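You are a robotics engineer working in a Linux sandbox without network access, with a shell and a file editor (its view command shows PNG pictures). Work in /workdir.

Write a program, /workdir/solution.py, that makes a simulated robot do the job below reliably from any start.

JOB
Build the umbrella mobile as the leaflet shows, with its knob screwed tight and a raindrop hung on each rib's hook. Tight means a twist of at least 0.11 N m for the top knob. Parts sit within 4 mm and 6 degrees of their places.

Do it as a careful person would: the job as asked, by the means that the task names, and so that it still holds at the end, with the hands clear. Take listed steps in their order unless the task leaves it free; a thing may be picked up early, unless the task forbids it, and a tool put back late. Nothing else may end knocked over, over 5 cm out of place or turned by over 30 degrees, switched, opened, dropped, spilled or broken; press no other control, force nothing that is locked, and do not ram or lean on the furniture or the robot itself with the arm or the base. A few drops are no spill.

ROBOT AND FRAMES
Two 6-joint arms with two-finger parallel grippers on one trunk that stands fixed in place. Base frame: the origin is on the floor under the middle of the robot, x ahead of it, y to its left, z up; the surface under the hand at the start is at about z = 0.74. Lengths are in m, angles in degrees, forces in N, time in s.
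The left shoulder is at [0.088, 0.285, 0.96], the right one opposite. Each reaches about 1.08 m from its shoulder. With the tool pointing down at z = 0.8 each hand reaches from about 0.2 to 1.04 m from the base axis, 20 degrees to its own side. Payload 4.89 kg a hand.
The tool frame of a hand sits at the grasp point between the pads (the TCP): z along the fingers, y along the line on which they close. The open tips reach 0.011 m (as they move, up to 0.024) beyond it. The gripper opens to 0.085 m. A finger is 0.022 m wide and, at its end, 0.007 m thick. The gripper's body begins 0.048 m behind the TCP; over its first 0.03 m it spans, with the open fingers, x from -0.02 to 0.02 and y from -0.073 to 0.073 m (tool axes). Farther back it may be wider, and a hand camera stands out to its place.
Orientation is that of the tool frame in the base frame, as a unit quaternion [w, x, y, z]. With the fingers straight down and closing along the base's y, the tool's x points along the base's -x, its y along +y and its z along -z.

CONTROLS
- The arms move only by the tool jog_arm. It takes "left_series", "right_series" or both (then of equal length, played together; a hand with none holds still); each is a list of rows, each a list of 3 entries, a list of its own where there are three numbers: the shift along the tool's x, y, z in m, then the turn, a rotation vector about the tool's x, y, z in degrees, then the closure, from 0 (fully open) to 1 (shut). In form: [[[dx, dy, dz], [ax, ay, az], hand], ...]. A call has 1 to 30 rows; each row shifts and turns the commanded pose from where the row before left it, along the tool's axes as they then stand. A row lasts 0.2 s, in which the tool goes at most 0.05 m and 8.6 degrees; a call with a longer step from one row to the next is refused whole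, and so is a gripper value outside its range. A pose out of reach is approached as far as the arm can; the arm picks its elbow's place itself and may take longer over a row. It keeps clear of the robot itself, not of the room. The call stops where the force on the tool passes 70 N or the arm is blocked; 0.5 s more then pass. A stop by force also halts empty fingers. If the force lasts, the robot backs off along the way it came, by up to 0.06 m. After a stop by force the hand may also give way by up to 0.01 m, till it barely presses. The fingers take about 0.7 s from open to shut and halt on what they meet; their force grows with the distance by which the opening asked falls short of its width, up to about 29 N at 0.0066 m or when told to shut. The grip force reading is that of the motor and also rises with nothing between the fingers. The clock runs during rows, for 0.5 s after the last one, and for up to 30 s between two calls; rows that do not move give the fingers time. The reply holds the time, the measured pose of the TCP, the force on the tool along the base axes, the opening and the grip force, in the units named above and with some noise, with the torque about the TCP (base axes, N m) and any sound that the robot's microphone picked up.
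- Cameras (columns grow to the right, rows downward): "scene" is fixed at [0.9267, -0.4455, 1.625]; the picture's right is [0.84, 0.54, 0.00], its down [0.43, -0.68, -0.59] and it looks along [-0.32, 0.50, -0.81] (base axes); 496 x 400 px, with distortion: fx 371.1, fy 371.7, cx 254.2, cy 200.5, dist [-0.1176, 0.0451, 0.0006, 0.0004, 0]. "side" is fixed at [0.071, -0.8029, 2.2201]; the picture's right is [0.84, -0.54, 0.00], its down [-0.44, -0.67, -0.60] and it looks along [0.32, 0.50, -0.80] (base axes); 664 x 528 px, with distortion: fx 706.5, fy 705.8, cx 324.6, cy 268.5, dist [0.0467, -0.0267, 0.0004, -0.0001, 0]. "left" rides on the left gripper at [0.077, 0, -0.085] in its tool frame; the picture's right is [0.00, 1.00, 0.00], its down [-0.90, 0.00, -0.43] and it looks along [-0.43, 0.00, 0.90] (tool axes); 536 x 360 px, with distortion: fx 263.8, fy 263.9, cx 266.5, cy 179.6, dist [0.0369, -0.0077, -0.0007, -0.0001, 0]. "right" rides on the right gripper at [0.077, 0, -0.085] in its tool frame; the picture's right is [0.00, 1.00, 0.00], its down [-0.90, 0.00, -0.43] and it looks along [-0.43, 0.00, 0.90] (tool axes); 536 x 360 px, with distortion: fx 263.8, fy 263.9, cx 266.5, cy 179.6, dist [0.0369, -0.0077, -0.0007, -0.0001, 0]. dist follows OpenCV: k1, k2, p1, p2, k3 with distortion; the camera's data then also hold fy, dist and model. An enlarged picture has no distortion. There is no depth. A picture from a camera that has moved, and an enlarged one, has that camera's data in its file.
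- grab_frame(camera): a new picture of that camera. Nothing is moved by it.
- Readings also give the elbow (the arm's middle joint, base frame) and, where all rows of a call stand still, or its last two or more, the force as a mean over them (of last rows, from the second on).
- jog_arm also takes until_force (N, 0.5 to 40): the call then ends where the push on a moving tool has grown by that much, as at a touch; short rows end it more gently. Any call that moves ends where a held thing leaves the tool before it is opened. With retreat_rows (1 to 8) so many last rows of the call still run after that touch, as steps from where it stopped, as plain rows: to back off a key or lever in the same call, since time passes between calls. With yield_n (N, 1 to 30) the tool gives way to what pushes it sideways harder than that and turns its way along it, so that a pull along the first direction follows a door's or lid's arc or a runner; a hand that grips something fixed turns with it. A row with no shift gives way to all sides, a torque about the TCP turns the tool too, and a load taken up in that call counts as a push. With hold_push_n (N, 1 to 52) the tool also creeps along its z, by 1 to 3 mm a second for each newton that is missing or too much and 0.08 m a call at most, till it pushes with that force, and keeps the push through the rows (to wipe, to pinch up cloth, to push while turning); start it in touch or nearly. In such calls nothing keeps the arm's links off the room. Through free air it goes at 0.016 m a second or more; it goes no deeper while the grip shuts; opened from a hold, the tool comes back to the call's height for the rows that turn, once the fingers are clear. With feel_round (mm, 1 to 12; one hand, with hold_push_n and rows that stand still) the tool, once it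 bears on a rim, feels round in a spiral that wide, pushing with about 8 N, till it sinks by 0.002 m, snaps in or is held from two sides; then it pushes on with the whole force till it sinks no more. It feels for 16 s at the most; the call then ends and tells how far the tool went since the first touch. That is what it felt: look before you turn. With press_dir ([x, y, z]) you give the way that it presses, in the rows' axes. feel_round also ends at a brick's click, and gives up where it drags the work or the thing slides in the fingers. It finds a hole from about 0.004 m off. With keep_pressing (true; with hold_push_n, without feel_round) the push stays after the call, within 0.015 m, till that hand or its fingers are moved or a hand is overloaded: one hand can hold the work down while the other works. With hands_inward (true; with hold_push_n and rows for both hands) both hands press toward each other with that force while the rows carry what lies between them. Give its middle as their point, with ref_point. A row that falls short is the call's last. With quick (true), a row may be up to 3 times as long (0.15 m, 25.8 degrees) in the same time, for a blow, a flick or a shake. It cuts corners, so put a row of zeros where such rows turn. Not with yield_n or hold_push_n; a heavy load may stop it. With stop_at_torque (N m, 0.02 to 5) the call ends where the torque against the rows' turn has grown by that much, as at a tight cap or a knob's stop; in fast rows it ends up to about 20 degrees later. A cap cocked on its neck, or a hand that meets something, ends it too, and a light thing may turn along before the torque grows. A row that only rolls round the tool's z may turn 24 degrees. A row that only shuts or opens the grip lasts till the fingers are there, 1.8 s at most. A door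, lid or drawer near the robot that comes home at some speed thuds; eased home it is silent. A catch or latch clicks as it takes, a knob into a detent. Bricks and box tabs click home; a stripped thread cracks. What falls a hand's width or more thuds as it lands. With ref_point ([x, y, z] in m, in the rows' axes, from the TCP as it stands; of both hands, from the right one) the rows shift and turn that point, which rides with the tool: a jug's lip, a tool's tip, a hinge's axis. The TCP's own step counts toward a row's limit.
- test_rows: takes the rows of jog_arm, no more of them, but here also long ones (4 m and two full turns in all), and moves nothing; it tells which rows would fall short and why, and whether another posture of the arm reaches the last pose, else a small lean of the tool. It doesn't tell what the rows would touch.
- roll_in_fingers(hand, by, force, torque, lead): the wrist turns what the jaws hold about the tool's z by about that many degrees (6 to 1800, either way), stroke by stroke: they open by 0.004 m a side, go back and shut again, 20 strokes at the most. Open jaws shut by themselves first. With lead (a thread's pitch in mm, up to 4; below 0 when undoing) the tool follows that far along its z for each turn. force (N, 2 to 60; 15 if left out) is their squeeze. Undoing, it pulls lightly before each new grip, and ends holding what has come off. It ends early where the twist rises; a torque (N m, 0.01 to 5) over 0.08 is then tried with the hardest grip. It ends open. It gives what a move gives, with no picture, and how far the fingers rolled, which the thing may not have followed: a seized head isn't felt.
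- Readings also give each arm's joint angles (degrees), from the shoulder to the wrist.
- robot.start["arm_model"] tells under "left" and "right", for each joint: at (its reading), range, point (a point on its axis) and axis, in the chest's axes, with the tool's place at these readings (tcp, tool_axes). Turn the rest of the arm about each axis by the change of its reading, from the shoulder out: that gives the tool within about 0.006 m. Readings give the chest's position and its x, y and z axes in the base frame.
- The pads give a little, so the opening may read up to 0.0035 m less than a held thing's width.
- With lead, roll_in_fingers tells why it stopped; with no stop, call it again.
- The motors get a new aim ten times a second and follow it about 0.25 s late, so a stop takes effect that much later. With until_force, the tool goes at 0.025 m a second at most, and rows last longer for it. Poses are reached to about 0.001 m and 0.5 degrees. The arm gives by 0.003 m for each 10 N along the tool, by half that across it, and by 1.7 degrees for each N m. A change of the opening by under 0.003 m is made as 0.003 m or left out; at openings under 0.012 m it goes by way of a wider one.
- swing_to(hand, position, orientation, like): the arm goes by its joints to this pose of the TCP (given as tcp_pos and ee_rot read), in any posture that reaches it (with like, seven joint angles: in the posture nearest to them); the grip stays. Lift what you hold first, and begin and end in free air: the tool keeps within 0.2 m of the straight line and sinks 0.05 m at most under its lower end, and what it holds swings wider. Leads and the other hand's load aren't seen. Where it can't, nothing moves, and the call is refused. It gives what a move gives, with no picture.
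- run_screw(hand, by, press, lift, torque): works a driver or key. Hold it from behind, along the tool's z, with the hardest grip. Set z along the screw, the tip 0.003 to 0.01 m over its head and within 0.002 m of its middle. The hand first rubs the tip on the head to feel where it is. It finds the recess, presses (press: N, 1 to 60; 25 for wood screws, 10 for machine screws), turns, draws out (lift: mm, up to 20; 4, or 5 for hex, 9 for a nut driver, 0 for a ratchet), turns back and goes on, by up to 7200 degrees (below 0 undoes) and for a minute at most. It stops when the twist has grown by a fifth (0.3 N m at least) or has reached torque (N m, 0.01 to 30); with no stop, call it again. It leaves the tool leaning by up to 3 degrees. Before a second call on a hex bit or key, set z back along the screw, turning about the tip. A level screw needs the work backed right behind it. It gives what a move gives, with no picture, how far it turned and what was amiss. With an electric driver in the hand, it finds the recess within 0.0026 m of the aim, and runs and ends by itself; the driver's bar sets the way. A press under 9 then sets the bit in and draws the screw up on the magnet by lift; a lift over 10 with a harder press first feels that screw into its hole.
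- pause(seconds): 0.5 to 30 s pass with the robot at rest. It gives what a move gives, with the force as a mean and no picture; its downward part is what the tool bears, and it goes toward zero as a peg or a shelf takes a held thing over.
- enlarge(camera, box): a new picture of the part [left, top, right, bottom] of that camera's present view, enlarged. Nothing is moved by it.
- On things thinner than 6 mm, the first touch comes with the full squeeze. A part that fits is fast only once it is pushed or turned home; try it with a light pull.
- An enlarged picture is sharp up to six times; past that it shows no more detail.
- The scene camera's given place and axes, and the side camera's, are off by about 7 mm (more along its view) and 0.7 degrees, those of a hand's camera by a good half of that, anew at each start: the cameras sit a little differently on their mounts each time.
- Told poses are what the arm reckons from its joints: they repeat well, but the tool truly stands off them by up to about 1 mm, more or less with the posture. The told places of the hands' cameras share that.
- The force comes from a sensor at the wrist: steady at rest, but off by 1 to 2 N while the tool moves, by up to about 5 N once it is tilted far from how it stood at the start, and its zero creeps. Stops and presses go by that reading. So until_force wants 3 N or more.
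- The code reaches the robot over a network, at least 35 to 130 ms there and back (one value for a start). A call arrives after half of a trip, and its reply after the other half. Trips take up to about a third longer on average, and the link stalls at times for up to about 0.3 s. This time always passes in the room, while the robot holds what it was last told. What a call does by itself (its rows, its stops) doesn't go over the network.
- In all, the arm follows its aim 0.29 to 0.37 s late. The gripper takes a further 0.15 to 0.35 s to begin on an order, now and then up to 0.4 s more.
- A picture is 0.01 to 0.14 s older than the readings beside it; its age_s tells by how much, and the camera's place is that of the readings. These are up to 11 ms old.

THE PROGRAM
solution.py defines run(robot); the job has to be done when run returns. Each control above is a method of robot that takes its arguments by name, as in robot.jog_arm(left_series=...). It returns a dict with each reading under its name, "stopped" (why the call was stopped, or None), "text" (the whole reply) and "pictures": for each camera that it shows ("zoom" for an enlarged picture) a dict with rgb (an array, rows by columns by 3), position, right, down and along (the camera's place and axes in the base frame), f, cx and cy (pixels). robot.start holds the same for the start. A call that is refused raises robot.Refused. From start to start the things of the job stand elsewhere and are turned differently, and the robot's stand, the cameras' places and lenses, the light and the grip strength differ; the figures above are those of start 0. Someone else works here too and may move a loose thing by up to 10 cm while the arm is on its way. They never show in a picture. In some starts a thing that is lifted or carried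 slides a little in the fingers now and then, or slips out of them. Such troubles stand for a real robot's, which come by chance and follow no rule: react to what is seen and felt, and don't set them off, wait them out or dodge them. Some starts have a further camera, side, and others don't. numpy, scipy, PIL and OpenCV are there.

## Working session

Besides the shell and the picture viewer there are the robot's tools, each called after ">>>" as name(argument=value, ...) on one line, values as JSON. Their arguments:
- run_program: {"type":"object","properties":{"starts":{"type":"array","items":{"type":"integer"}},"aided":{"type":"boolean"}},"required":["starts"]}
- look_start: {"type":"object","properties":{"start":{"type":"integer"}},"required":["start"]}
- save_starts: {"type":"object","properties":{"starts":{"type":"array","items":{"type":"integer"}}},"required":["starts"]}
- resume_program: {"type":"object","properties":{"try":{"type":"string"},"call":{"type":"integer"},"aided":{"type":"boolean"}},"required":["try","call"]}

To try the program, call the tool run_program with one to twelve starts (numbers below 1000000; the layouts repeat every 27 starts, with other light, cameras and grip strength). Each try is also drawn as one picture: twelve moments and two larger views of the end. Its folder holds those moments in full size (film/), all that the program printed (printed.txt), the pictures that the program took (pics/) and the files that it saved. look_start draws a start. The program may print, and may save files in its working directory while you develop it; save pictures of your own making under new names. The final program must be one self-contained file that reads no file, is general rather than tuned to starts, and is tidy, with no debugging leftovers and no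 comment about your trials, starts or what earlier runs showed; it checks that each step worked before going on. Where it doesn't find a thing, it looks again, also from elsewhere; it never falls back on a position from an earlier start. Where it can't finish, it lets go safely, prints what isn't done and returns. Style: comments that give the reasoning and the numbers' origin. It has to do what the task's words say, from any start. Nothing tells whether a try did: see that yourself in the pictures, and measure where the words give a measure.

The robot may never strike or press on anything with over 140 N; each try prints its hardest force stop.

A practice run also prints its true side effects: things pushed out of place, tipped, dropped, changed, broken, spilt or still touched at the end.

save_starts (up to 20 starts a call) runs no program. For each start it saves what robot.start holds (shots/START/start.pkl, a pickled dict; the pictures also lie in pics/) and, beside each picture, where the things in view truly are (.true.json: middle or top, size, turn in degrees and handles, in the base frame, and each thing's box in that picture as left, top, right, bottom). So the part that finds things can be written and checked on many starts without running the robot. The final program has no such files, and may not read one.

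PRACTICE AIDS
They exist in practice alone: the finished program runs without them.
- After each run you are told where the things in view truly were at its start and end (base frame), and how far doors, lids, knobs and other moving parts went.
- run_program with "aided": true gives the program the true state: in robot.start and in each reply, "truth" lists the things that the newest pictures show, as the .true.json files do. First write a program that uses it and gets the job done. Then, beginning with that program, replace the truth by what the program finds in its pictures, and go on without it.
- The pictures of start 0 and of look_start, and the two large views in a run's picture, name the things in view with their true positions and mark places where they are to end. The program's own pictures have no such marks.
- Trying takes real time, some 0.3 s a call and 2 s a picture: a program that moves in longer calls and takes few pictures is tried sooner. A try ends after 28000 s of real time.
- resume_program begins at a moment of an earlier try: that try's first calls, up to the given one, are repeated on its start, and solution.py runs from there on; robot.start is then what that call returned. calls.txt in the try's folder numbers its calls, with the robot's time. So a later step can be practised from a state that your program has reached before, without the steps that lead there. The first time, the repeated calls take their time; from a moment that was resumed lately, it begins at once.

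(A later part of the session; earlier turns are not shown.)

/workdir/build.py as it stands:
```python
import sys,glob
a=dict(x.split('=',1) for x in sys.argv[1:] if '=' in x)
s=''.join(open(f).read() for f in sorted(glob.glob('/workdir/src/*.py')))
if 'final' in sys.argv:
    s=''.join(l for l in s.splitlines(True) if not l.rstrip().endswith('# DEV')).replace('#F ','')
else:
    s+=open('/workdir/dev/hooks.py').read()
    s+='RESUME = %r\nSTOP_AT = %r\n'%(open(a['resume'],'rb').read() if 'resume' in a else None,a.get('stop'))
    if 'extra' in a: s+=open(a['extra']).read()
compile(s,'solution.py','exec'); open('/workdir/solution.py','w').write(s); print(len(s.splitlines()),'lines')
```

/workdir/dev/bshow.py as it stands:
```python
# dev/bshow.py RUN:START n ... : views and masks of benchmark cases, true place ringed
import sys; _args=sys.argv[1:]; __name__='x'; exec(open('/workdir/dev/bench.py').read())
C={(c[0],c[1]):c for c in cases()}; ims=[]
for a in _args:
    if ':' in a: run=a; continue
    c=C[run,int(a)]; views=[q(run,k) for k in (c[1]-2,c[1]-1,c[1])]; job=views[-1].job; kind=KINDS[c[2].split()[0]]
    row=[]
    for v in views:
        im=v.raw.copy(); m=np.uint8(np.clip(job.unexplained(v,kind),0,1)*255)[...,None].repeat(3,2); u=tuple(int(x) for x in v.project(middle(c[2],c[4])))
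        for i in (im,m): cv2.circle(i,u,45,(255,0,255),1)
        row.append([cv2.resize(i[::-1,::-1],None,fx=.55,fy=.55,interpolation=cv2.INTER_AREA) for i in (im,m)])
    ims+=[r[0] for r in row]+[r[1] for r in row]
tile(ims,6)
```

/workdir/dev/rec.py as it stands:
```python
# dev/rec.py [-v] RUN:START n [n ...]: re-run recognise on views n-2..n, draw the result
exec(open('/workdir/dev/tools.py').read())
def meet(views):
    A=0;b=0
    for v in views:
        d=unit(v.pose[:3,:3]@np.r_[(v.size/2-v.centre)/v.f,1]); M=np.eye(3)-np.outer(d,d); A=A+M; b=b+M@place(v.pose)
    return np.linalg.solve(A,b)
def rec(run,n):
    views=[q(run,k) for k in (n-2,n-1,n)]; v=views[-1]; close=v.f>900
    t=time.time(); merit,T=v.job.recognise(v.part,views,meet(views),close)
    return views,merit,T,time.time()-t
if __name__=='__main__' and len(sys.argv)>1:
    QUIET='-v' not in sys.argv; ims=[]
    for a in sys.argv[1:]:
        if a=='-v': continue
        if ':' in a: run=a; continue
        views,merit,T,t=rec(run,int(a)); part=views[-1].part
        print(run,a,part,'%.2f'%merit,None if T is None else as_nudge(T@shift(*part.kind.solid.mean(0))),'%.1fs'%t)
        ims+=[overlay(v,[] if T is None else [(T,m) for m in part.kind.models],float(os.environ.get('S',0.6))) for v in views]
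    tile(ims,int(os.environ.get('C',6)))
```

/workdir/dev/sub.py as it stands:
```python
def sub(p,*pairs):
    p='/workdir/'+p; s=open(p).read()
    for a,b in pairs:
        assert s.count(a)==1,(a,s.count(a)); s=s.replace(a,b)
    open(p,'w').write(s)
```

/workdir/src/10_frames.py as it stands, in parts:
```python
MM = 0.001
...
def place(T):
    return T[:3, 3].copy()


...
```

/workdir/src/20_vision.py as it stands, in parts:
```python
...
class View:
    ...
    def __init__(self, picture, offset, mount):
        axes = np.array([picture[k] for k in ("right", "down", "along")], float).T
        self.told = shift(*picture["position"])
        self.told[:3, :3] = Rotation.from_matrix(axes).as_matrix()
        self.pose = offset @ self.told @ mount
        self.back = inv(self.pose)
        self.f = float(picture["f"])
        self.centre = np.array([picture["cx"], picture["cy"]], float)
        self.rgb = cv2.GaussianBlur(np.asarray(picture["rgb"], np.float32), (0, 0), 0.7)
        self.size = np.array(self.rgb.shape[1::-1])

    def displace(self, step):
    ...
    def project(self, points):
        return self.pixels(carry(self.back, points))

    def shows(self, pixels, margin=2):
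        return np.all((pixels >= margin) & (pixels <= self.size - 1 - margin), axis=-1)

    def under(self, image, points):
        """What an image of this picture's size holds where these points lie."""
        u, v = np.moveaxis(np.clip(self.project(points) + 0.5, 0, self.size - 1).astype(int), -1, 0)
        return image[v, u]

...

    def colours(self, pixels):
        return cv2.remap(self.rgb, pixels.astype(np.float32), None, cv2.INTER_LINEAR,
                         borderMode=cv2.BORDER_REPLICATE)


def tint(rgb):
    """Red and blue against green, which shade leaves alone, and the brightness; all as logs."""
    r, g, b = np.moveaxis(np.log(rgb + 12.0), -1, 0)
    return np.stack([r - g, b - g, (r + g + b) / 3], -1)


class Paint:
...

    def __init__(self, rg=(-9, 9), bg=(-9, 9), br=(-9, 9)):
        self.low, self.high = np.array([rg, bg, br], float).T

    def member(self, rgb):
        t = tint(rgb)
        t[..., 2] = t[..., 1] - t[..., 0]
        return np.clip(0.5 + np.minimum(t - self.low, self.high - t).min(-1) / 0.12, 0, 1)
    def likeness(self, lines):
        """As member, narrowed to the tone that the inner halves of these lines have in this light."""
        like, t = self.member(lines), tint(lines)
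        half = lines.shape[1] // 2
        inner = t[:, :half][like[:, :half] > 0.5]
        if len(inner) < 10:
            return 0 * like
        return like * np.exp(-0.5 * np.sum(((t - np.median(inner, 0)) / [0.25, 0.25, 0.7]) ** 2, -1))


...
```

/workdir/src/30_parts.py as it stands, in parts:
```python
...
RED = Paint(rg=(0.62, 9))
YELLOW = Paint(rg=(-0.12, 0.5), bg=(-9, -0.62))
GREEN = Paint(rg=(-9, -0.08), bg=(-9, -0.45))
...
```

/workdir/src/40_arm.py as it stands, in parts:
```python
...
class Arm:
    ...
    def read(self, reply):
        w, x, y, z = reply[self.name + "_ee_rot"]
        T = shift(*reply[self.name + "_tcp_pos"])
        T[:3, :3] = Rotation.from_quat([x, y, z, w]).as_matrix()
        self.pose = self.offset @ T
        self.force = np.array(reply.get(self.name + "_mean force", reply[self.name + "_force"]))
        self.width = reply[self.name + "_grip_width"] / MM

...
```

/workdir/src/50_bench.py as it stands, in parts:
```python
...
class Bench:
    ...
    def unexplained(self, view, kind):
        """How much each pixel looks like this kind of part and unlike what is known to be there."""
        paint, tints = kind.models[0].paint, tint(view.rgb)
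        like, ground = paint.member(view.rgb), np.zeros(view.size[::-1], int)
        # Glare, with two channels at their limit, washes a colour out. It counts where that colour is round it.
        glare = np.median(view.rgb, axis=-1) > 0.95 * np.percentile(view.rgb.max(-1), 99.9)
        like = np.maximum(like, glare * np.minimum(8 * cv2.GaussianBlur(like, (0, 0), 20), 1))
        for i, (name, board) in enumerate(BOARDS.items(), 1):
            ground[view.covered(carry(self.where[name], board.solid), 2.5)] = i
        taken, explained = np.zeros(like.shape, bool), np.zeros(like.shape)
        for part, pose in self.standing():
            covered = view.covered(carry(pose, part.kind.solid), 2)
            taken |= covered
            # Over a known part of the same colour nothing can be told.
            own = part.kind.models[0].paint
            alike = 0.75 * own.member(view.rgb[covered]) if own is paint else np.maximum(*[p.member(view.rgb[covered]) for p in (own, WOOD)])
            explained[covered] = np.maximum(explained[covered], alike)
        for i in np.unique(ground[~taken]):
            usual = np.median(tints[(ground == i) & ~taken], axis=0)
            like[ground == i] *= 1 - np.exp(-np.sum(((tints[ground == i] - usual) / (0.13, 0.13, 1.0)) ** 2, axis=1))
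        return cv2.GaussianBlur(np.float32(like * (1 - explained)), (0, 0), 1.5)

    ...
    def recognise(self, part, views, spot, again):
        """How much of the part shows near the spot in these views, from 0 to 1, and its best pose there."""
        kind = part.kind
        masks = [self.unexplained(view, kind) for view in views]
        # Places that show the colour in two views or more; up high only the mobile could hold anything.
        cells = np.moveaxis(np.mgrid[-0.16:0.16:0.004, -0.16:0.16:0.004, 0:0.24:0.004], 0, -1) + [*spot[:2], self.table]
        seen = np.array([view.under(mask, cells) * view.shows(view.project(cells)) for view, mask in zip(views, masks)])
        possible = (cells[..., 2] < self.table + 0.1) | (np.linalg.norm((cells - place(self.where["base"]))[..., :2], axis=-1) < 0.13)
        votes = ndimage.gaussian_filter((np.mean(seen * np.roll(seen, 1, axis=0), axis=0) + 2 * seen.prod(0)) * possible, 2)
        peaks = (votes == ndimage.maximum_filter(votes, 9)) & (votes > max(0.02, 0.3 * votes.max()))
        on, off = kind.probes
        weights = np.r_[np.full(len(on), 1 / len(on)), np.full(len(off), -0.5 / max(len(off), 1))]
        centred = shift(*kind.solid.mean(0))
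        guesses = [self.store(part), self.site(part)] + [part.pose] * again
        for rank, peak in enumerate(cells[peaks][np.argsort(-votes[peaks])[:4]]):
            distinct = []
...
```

View /workdir/v/a.png

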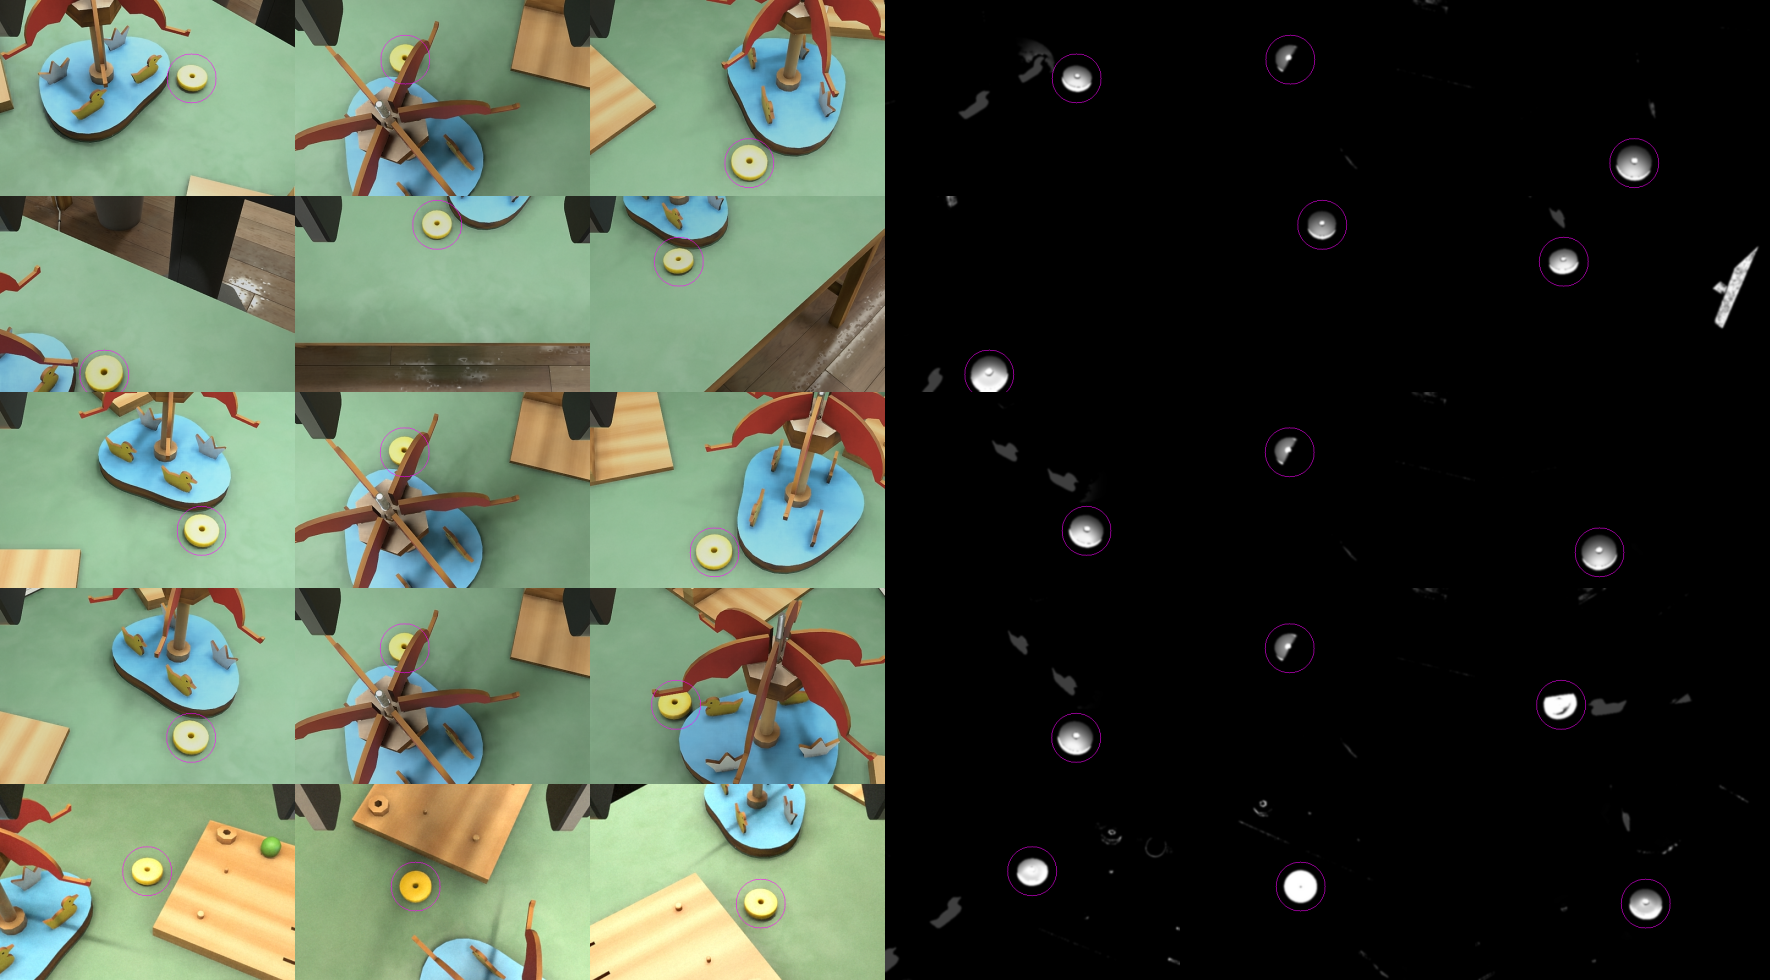

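```bash
cd /workdir && cp v/a.png v/b.png; sleep 2; python3 dev/rec.py -v 028:170 277 | cut -c1-150
```

```text
   guess -51.2 0.401 [0. 0. 0.] [ 890.47 -147.46  764.96   -0.     -0.   -111.67]
   guess -51.2 0.401 [0. 0. 0.] [ 890.33 -147.4   769.46  101.08 -148.94   -0.  ]
   guess -53.6 0.4 [0. 0. 0.] [680.51   5.63 937.95   0.77  -0.47 175.63]
   guess -51 0.4 [0. 0. 0.] [ 680.56    5.76  942.45   -6.83 -179.37   -0.48]
   guess -29.8 0.838 [0.32 0.06 0.16] [579.7   90.81 747.99   1.05   0.63 117.3 ]
   guess -21.3 0.87 [0.28 0.11 0.22] [ 580.98   91.01  748.3   -91.13 -153.98    4.48]
   guess -22.4 0.877 [0.32 0.12 0.16] [ 579.75   90.99  746.47  -55.08 -169.92   -0.41]
   guess -63.5 0.864 [0.07 0.06 0.19] [580.51  90.84 744.72   8.88   0.56 144.86]
   guess -55.8 0.896 [0.24 0.   0.15] [577.94  87.56 743.35  11.97  76.23  50.06]
   guess -54.4 0.883 [0.23 0.06 0.06] [ 579.55   89.76  748.53 -122.9   -67.66   95.34]
   guess -45.7 0.842 [0.2  0.01 0.22] [ 573.07   85.24  739.59  -39.64 -113.53   46.95]
   guess -50.2 0.885 [0.29 0.02 0.09] [571.32  85.7  737.07  58.55  63.76 127.63]
   guess -45 0.914 [0.34 0.02 0.11] [ 577.9    88.6   743.44 -106.54  -74.71  112.02]
   guess -59.8 0.913 [0.31 0.03 0.01] [573.63  86.45 736.64   6.37  84.4   58.99]
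   guess -49.2 0.858 [0.3  0.   0.11] [573.29  85.43 737.79  34.97 -96.16   9.56]
   guess -49 0.891 [0.29 0.04 0.08] [ 570.63   84.43  732.95  -94.41  -14.04 -109.61]
   guess -55.8 0.893 [0.11 0.01 0.22] [581.38  88.73 740.78  69.15  98.47  50.91]
   guess -52 0.907 [0.03 0.07 0.26] [582.35  87.2  738.92 -59.99 -42.27  91.11]
   guess -54.8 0.887 [0.16 0.02 0.19] [ 574.26   88.32  742.82 -108.94   -5.95  122.82]
   guess -77 0.886 [0.08 0.02 0.16] [571.67  88.72 745.53  20.15  89.87   0.56]
028:170 277 cap 0.00 None 1.6s
```

```bash
cd /workdir && cat > /tmp/e5.py <<'EOF'
exec(open('/workdir/dev/sub.py').read())
sub('src/20_vision.py',
('''    def __init__(self, rg=(-9, 9), bg=(-9, 9), br=(-9, 9)):
        self.low, self.high = np.array([rg, bg, br], float).T

    def member(self, rgb):
        t = tint(rgb)
''','''    def __init__(self, rg=(-9, 9), bg=(-9, 9), br=(-9, 9), gleams=False):
        self.low, self.high = np.array([rg, bg, br], float).T
        self.gleams = gleams

    def tone(self, rgb):
        t = tint(rgb)
        if self.gleams:
            # Glare on yellow drives red and green to their limit, and leaves blue only a little short of it.
            washed_out = (rgb[..., :2].min(-1) > 240) & (t[..., 1] < -0.08)
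            t[washed_out, 1] = np.minimum(t[washed_out, 1], -0.8)
        return t

    def member(self, rgb):
        t = self.tone(rgb)
'''),
("like, t = self.member(lines), tint(lines)","like, t = self.member(lines), self.tone(lines)"),
('''        self.size = np.array(self.rgb.shape[1::-1])
''','''        # The level at which a camera overexposes lies between 190 and 255; here it is always 255.
        self.rgb *= 255 / max(np.percentile(self.rgb.max(-1), 99.9), 190)
        self.size = np.array(self.rgb.shape[1::-1])
'''))
sub('src/30_parts.py',("bg=(-9, -0.62))","bg=(-9, -0.62), gleams=True)"))
sub('src/50_bench.py',
('''        # Glare, with two channels at their limit, washes a colour out. It counts where that colour is round it.
        glare = np.median(view.rgb, axis=-1) > 0.95 * np.percentile(view.rgb.max(-1), 99.9)
        like = np.maximum(like, glare * np.minimum(8 * cv2.GaussianBlur(like, (0, 0), 20), 1))
''',''))
EOF
python3 /tmp/e5.py; OMP_NUM_THREADS=1 python3 dev/bench.py
```

```text
021:86 126 rib 3 old 0.00 new 0.00 off 999
023:109 165 drop 6 old 0.33 new 0.18 off 176
023:114 91 drop 1 old 0.00 new 0.00 off 999
023:114 199 drop 1 old 0.17 new 0.17 off 0
023:114 234 drop 2 old 0.00 new 0.00 off 999
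023:114 324 drop 2 old 0.00 new 0.00 off 999
023:114 413 drop 4 old 0.34 new 0.21 off 205
025:135 83 splash 1 old 0.00 new 0.00 off 999
025:135 157 splash 1 old 0.15 new 0.00 off 999
025:135 217 splash 1 old 0.17 new 0.00 off 999
025:135 277 splash 1 old 0.21 new 0.00 off 999
028:163 79 rib 4 old 0.00 new 0.00 off 999
028:165 197 rib 5 old 0.00 new 0.00 off 999
028:168 83 rib 4 old 0.00 new 0.00 off 999
028:170 49 splash 1 old 0.19 new 0.18 off 171
028:170 112 splash 1 old 0.16 new 0.18 off 170
191 of 207 mean merit 0.664
```

```bash
cd /workdir && python3 dev/bshow.py 028:170 49 112 023:109 165 023:114 413 025:135 277 && python3 dev/rec.py -v 028:170 49 | cut -c1-150 | sort -k2 -g -r | head -8;  python3 dev/bshow.py 028:170 49 112 023:109 165 023:114 413 025:135 277
```

```text
028:170 49 splash 1 0.20 [ 978.11  112.99  756.32   37.1    51.65 -109.67] 1.9s
   guess 22.3 0.6 [0.3  0.37 0.31] [ 978.11  112.99  756.32   37.1    51.65 -109.67]
   guess 17 0.6 [0.34 0.32 0.27] [980.13 187.64 756.61 -35.3   48.64 102.43]
   guess 12.2 0.6 [0.32 0.27 0.29] [977.06 113.35 758.28  76.76 -22.35  56.61]
   guess 6.15 0.6 [0.3  0.28 0.24] [975.39 116.37 755.51 -22.52  27.22 -86.74]
   guess 3.75 0.6 [0.26 0.27 0.25] [978.49 184.19 755.34 -25.63  26.23 -90.27]
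   guess 1.95 0.6 [0.24 0.27 0.26] [978.86 182.99 754.98 -32.21  23.35 -98.65]
   guess 0.15 0.6 [0.16 0.22 0.37] [ 978.83  187.31  757.83 -112.17   13.11  -62.17]
```

View /workdir/v/a.png

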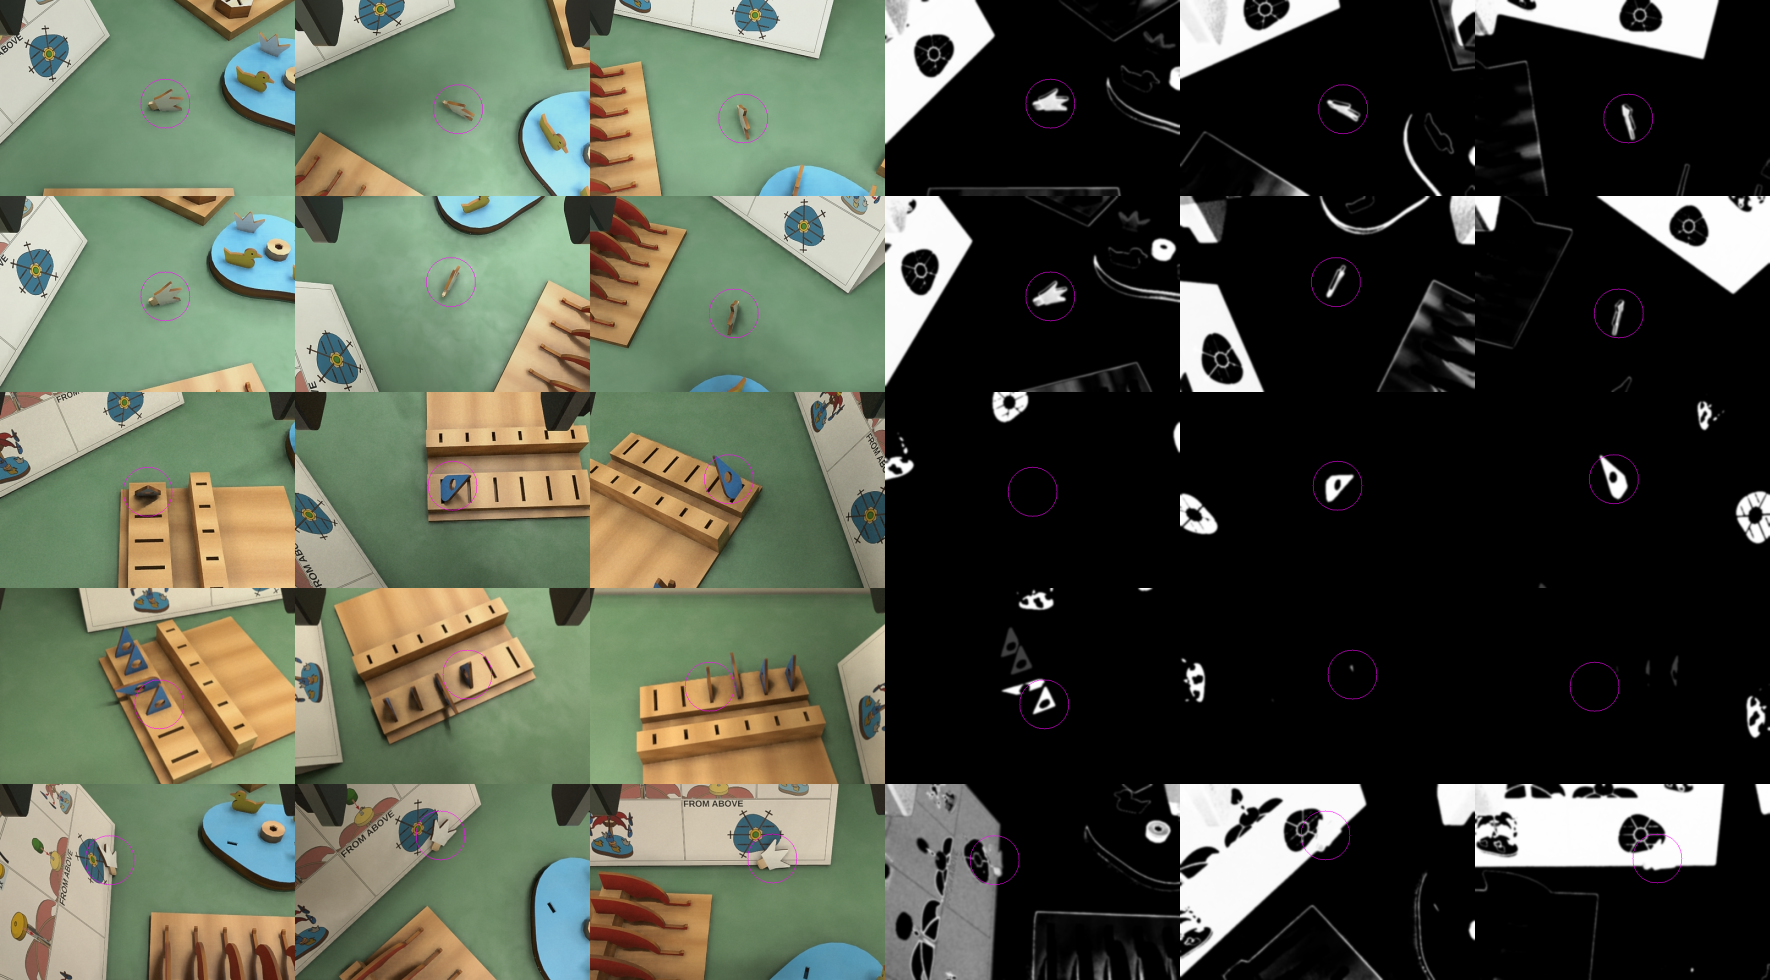

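```bash
cd /workdir && cat > /tmp/e6.py <<'EOF'
exec(open('/workdir/dev/sub.py').read())
sub('src/20_vision.py',
('''    def colours(self, pixels):''','''    def narrow(self, mask, point, width):
        """The mask without what is wider than this (mm) at the point's distance; small gaps in that do not count."""
        size = int(width * MM * self.f / np.linalg.norm(point - place(self.pose)))
        closed = ndimage.grey_closing(mask, size // 4)
        return np.maximum(mask - ndimage.grey_opening(closed, size), 0)

    def colours(self, pixels):'''))
sub('src/50_bench.py',
('''        masks = [self.unexplained(view, kind) for view in views]
''','''        # The leaflet has the colour of a splash, but no part is as much as 70 mm wide.
        masks = [view.narrow(self.unexplained(view, kind), spot, 70) for view in views]
'''))
EOF
python3 /tmp/e6.py; OMP_NUM_THREADS=1 python3 dev/bench.py
```

```text
021:86 126 rib 3 old 0.00 new 0.00 off 999
023:109 165 drop 6 old 0.33 new 0.18 off 176
023:114 91 drop 1 old 0.00 new 0.00 off 999
023:114 199 drop 1 old 0.17 new 0.17 off 0
023:114 234 drop 2 old 0.00 new 0.00 off 999
023:114 324 drop 2 old 0.00 new 0.00 off 999
023:114 413 drop 4 old 0.34 new 0.21 off 205
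025:135 83 splash 1 old 0.00 new 0.00 off 999
025:135 157 splash 1 old 0.15 new 0.00 off 999
025:135 277 splash 1 old 0.21 new 0.00 off 999
028:163 79 rib 4 old 0.00 new 0.00 off 999
028:165 197 rib 5 old 0.00 new 0.00 off 999
028:168 83 rib 4 old 0.00 new 0.00 off 999
028:170 49 splash 1 old 0.19 new 0.25 off 171
028:170 112 splash 1 old 0.16 new 0.16 off 171
192 of 207 mean merit 0.666
```

```bash
cd /workdir && python3 dev/rec.py -v 028:170 49 | cut -c1-150; grep -n "closer splash" runs/028_start170/log.txt | cut -c1-150; S=1 C=3 python3 dev/rec.py 028:170 49 $(grep "closer splash 1" runs/028_start170/log.txt | tail -1 | sed 's/.* p\([0-9]*\) .*/\1/')
```

```text
   guess -90.2 0.747 [0. 0. 0.] [ 842.31 -248.35  771.06   -0.     -0.   -111.57]
   guess -86.4 0.715 [0. 0. 0.] [625.12 -23.73 773.06   0.     0.   175.57]
   guess -8.75 1 [0.26 0.2  0.24] [ 977.2    50.44  741.15  -83.93   79.33 -106.62]
   guess -41.8 1 [0.11 0.1  0.28] [979.41  50.38 738.66 -47.29 -57.8  110.45]
   guess -0.75 1 [0.33 0.19 0.23] [975.96  49.21 746.12  45.77 122.36  92.76]
   guess -4.75 1 [0.31 0.19 0.22] [ 974.73   49.67  745.11 -100.75   43.4   -18.65]
   guess -26.8 1 [0.28 0.2  0.11] [979.28  46.52 744.12  17.28  60.36  16.37]
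   guess -60.8 1 [0.14 0.14 0.09] [975.91  50.16 743.62 -90.18   0.17  69.71]
   guess -48.8 1 [0.14 0.17 0.13] [980.26  53.07 739.86  15.96 -88.02 138.8 ]
   guess -18.7 1 [0.24 0.14 0.25] [ 978.     49.13  743.16  -80.72   63.77 -124.18]
   guess -32.8 1 [0.14 0.12 0.29] [ 973.6    50.83  744.8   -25.92 -129.62  -87.83]
   guess -43 0.6 [0.06 0.06 0.19] [976.74  52.58 749.85 -85.99 -22.38  82.05]
   guess -50.2 0.6 [0.05 0.05 0.13] [ 945.37  283.01  812.69 -100.71  102.37   34.12]
   guess -61 0.6 [0.03 0.04 0.04] [944.9  281.61 811.23 -95.72  89.84  39.9 ]
   guess -50.2 0.6 [0.05 0.1  0.08] [951.47 286.03 797.61  22.24 -36.2   81.92]
   guess -61 0.6 [0.   0.1  0.02] [947.29 286.08 809.19 -11.25  12.82  78.52]
   guess -2.72 0.99 [0.22 0.25 0.27] [982.27 182.86 744.19  70.15  67.89  62.82]
   guess -2.7 0.981 [0.21 0.25 0.27] [982.16 182.93 744.86 -67.74  70.29 -73.02]
   guess 1.23 0.981 [0.22 0.27 0.27] [982.4  181.2  744.72 -63.94  68.31 -61.64]
   guess -9.75 1 [0.22 0.24 0.24] [980.79 184.89 745.42  68.35  69.75  46.4 ]
   guess -25.1 0.587 [0.05 0.24 0.2 ] [979.25 148.03 748.64  57.26 -31.77 122.61]
   guess -17.2 0.577 [0.16 0.17 0.24] [973.47 145.16 756.62  -4.31  18.36 -68.87]
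   guess -5.08 0.581 [0.25 0.24 0.2 ] [ 977.34  147.24  753.35  -95.94 -129.21   10.14]
   guess 8.01 0.562 [0.34 0.19 0.31] [973.94 141.94 759.35 -92.43 -62.12 -83.18]
028:170 49 splash 1 0.25 [982.4  181.2  744.72 -63.94  68.31 -61.64] 2.7s
177:c443 p52 t772 closer splash 1 [0.98 0.11 0.76] 0.153 [ 976.3   124.34  753.13   32.89   68.08 -100.05]
217:c463 p61 t823 closer splash 1 [0.98 0.06 0.75] 0 None
638:c609 p124 t1230 closer splash 1 [0.68 0.01 0.76] 0 None
665:c623 p130 t1267 closer splash 1 [0.67 0.01 0.77] 0 None
712:c637 p136 t1308 closer splash 1 [0.65 0.38 0.77] 0 None
1024:c740 p181 t1587 closer splash 1 [0.82 0.13 0.76] 0.548 [830.28 130.92 752.65  18.44 -67.9   26.96]
028:170 49 splash 1 0.25 [982.4  181.2  744.72 -63.94  68.31 -61.64] 2.9s
028:170 181 splash 1 0.55 [820.97 125.4  756.54  18.44 -67.9   26.95] 1.2s
```

```bash
cd /workdir && cat > /tmp/e7.py <<'EOF'
exec(open('/workdir/dev/sub.py').read())
sub('src/20_vision.py',
('''    def narrow(self, mask, point, width):
        """The mask without what is wider than this (mm) at the point's distance; small gaps in that do not count."""
        size = int(width * MM * self.f / np.linalg.norm(point - place(self.pose)))
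        closed = ndimage.grey_closing(mask, size // 4)
        return np.maximum(mask - ndimage.grey_opening(closed, size), 0)
''','''    def small_blobs(self, mask, point, area):
        """The mask, faded in its blobs that are larger than this area (mm2) at the point's distance."""
        blobs = ndimage.label(mask > 0.3)[0]
        sizes = np.bincount(blobs.ravel()) * (np.linalg.norm(point - place(self.pose)) / self.f / MM) ** 2
        return mask * np.r_[1, np.minimum(area / sizes[1:], 1) ** 2][blobs]
'''))
sub('src/50_bench.py',
('''        # The leaflet has the colour of a splash, but no part is as much as 70 mm wide.
        masks = [view.narrow(self.unexplained(view, kind), spot, 70) for view in views]
''','''        masks = [self.unexplained(view, kind) for view in views]
'''),
('''        seen = np.array([view.under(mask, cells) * view.shows(view.project(cells)) for view, mask in zip(views, masks)])
''','''        # The leaflet has the colour of a splash, but no part shows as much as 3500 mm2.
        seen = np.array([view.under(view.small_blobs(mask, spot, 3500), cells) * view.shows(view.project(cells))
                         for view, mask in zip(views, masks)])
'''))
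EOF
python3 /tmp/e7.py; OMP_NUM_THREADS=1 python3 dev/bench.py
```

```text
021:86 126 rib 3 old 0.00 new 0.00 off 999
023:109 165 drop 6 old 0.33 new 0.18 off 176
023:114 91 drop 1 old 0.00 new 0.00 off 999
023:114 199 drop 1 old 0.17 new 0.17 off 0
023:114 234 drop 2 old 0.00 new 0.00 off 999
023:114 324 drop 2 old 0.00 new 0.00 off 999
023:114 413 drop 4 old 0.34 new 0.21 off 205
025:135 83 splash 1 old 0.00 new 0.00 off 999
025:135 157 splash 1 old 0.15 new 0.00 off 999
025:135 217 splash 1 old 0.17 new 0.00 off 999
025:135 277 splash 1 old 0.21 new 0.00 off 999
028:163 79 rib 4 old 0.00 new 0.00 off 999
028:165 197 rib 5 old 0.00 new 0.00 off 999
028:168 83 rib 4 old 0.00 new 0.00 off 999
193 of 207 mean merit 0.669
```

```bash
cd /workdir && grep -v guess runs/028_start165/log.txt | sed -n '/checkpoint rib 4/,$p' | cut -c1-190 | grep -v " find \| wall " | head -60
```

```text
c260 p63 t528 == checkpoint rib 4 stored
c262 p64 t534 follow rack [-0.44 -0.53  0.42  0.    0.   -0.13] [[0.39]]
c267 p64 t543 gripped rib 4 4 4 [ 1.17  0.47 -0.32]
c268 p64 t545 lifted 0.44
c271 p65 t552 pad [ 0.48  0.    0.04  0.    0.   -0.  ] [[0.59]]
c271 p65 t552 inspect rib 4 [-0.48  0.   -0.09 -0.   -0.57 -0.  ] [0.84]
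c272 p66 t552 top [ 0.    0.    0.54 -0.37 -0.03  0.55] [0.53]
c277 p66 t563 felt rib 4 6 [0. 0. 0. 0. 0. 0.] True [0.33 0.19 0.06] [0.  0.5 1. ]
c281 p67 t568 confirm rib 4 right [1.72 1.26] [[0.87]] 0.588
c281 p67 t568 == checkpoint rib 5 stored
c283 p68 t573 follow rack [ 0.23 -0.36  0.29  0.    0.   -0.01] [[0.42]]
c287 p68 t581 gripped rib 5 4 4 [ 0.24  0.52 -0.22]
c288 p68 t583 lifted 0.72
c291 p69 t589 pad [ 0.23  0.   -0.01 -0.    0.    0.  ] [[0.47]]
c291 p69 t589 inspect rib 5 [-0.49  0.    0.11 -0.   -0.11 -0.  ] [0.78]
c292 p70 t589 top [ 0.    0.    0.39  0.23 -0.17  0.36] [0.48]
c293 p70 t591 HEARD heard: thud
c295 p70 t594 CHAOS rib 5 [ 547.5   -9.7 1074.6]
c295 p70 t594 TROUBLE the rib 5 has been dropped on purpose
c309 p76 t628 locate rib 5 [ 0.57 -0.    0.77] 0.791 [531.13 -22.7  781.34 -42.08  14.24 -11.05]
c315 p79 t646 closer rib 5 [ 0.58 -0.03  0.78] 0.714 [531.44 -22.41 781.75 -41.72  14.15 -11.14]
c315 p79 t646 drag 18 -11.7 [595.23 -42.94 774.42  53.57 -19.29  95.42] [39.8  -3.95  0.  ]
c319 p79 t664 TROUBLE there was no getting hold of the rib 5 where it lay
c335 p85 t706 locate rib 5 [ 0.58 -0.03  0.77] 0.837 [529.61 -32.66 781.58 -45.4   11.13  -0.91]
c341 p88 t723 closer rib 5 [ 0.58 -0.04  0.77] 0.879 [529.66 -32.51 781.88 -44.76  11.08  -1.24]
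c341 p88 t723 drag 7 -7.44 [ 583.27  -34.    781.48   42.17   40.5  -104.25] [ 38.03 -12.39   0.  ]
c346 p88 t750 dragged [0.5 0.6 2.7]
c346 p88 t750 TROUBLE there was no getting hold of the rib 5 where it lay
c348 p88 t756 == checkpoint rib 6 stored
c351 p89 t768 follow rack [-0.55  0.01  0.27  0.    0.   -0.01] [[0.47]]
c356 p89 t777 gripped rib 6 4 4 [ 0.92  0.59 -0.16]
c357 p89 t780 lifted 0.29
c360 p90 t786 pad [-0.07  0.    0.25  0.    0.   -0.  ] [[0.41]]
c360 p90 t786 inspect rib 6 [-1.12  0.    0.11  0.   -0.43  0.  ] [0.81]
c361 p91 t786 top [ 0.    0.    0.3   0.04 -0.2   0.39] [0.48]
c364 p91 t794 felt rib 6 6 [0. 0. 0. 0. 0. 0.] True [-0.05  0.46 -0.14] [0.9 0.3 0.7]
c369 p92 t804 confirm rib 6 left [1.77 2.14] [[0.71]] 0.643
c369 p92 t804 == checkpoint rib 5 lost
c383 p98 t838 locate rib 5 [ 0.58 -0.04  0.77] 0.722 [531.36 -30.89 783.58 -42.71  12.57  -0.42]
c389 p101 t853 closer rib 5 [ 0.58 -0.03  0.78] 0.66 [531.22 -30.73 783.25 -42.81  12.36  -0.64]
c389 p101 t853 drag 11 -7.37 [612.88 -43.3  764.52  42.87  26.37  21.74] [38.52 10.77  0.  ]
c393 p101 t875 dragged [ 0.9  0.9 -0.4]
c393 p101 t875 TROUBLE there was no getting hold of the rib 5 where it lay
c409 p107 t915 locate rib 5 [ 0.58 -0.03  0.77] 0.642 [531.71 -41.36 783.99 -45.     9.51   9.73]
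c415 p110 t929 closer rib 5 [ 0.58 -0.04  0.78] 0.79 [531.46 -41.33 784.26 -44.52   9.44   9.63]
c415 p110 t929 drag 16 -15.1 [614.94 -46.83 759.98  25.86 -12.64 102.72] [39.7   4.88  0.  ]
c420 p110 t948 TROUBLE there was no getting hold of the rib 5 where it lay
c436 p116 t991 locate rib 5 [ 0.58 -0.04  0.77] 0.781 [532.55 -60.8  764.01 -87.15 -20.32  20.19]
c442 p119 t1010 closer rib 5 [ 0.58 -0.04  0.76] 0.899 [532.72 -60.45 764.85 -88.2  -20.17  20.23]
c442 p119 t1010 gather rib 5 19 6.3 33.1 [103.54 -15.63 -31.85 -68.6   42.99  62.71] False
c446 p119 t1028 reached False -3.57 [-0.7  0.5  0.1]
c448 p119 t1031 gripped rib 5 31.9 33.1 [-0.82 -2.61  0.09]
c449 p119 t1032 STOPPED jog_arm stopped in row 4 (right hand): the held thing left the tool; the commanded pose is now the measured one
c449 p119 t1032 TROUBLE the rib 5 has slipped out of the fingers
c465 p125 t1071 locate rib 5 [ 0.58 -0.04  0.77] 0.686 [505.6  -59.24 764.08 -87.17 -21.29  21.22]
c472 p128 t1091 closer rib 5 [ 0.55 -0.04  0.76] 0.644 [505.59 -58.99 764.29 -87.63 -21.23  20.97]
c472 p128 t1091 drag 2 11.4 [602.63 -37.51 768.11  39.85  30.22  -4.22] [ 37.75 -13.23   0.  ]
c476 p128 t1111 TROUBLE there was no getting hold of the rib 5 where it lay
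c492 p134 t1152 locate rib 5 [ 0.55 -0.04  0.77] 0.794 [506.09 -61.87 764.27 -87.26 -24.86  25.07]
c499 p137 t1170 closer rib 5 [ 0.55 -0.03  0.76] 0.628 [506.03 -61.86 764.38 -86.89 -25.03  24.78]
```

```bash
cd /workdir && cp solution.py /tmp/keep.py && python3 build.py final && cp solution.py /tmp/final.py && cp /tmp/keep.py solution.py && awk 'length>120' /tmp/final.py | wc -l && python3 -m pyflakes /tmp/final.py 2>&1 | head; python3 - <<'EOF'
import re,collections,ast
s=open('/tmp/final.py').read(); t=ast.parse(s)
names=collections.Counter(re.findall(r'[A-Za-z_]\w*',s))
for n in ast.walk(t):
    if isinstance(n,(ast.FunctionDef,ast.ClassDef)) and names[n.name]<2: print('unused',n.name)
    if isinstance(n,ast.Name) and isinstance(n.ctx,ast.Store) and names[n.id]<2: print('unused var',n.id)
    if isinstance(n,ast.arg) and names[n.arg]<2: print('unused arg',n.arg)
print([n.name for n in ast.walk(t) if isinstance(n,(ast.FunctionDef,ast.ClassDef)) and not ast.get_docstring(n) and n.end_lineno-n.lineno>5])
print(sorted([(n.end_lineno-n.lineno,n.name) for n in ast.walk(t) if isinstance(n,ast.FunctionDef)])[-10:])
EOF
grep -n "" src/*.py | awk '{l=$0; sub(/^[^:]*:[0-9]*:/,"",l); if (length(l)>120 && l !~ /# DEV$/) print}' | cut -d: -f1,2 | sed 's#src/##' | tr '\n' ' '
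```

```text
1980 lines
37
python3.13: No module named pyflakes
unused __str__
['Part', 'Arm', 'Bench', 'Job', 'run', '__init__', 'tone', 'seen_from', '__init__', 'read', '__init__', 'survey', 'insert', 'build', 'shows', 'best_of']
[(31, 'hand_over'), (34, 'fit'), (34, 'recognise'), (35, 'tighten'), (36, 'gather'), (38, 'locate'), (39, 'pinches'), (41, 'draw_base_near'), (44, 'calibrate'), (51, 'inspect')]
20_vision.py:263 30_parts.py:92 30_parts.py:95 30_parts.py:96 30_parts.py:141 30_parts.py:143 30_parts.py:173 30_parts.py:184 30_parts.py:189 30_parts.py:235 30_parts.py:238 30_parts.py:241 35_grips.py:166 40_arm.py:95 50_bench.py:17 50_bench.py:52 50_bench.py:80 50_bench.py:85 50_bench.py:88 50_bench.py:122 50_bench.py:272 50_bench.py:297 50_bench.py:298 50_bench.py:313 50_bench.py:347 50_bench.py:363 50_bench.py:399 60_job.py:40 60_job.py:44 60_job.py:98 60_job.py:216 60_job.py:252 60_job.py:253 60_job.py:268 60_job.py:272 60_job.py:321 60_job.py:474 
```

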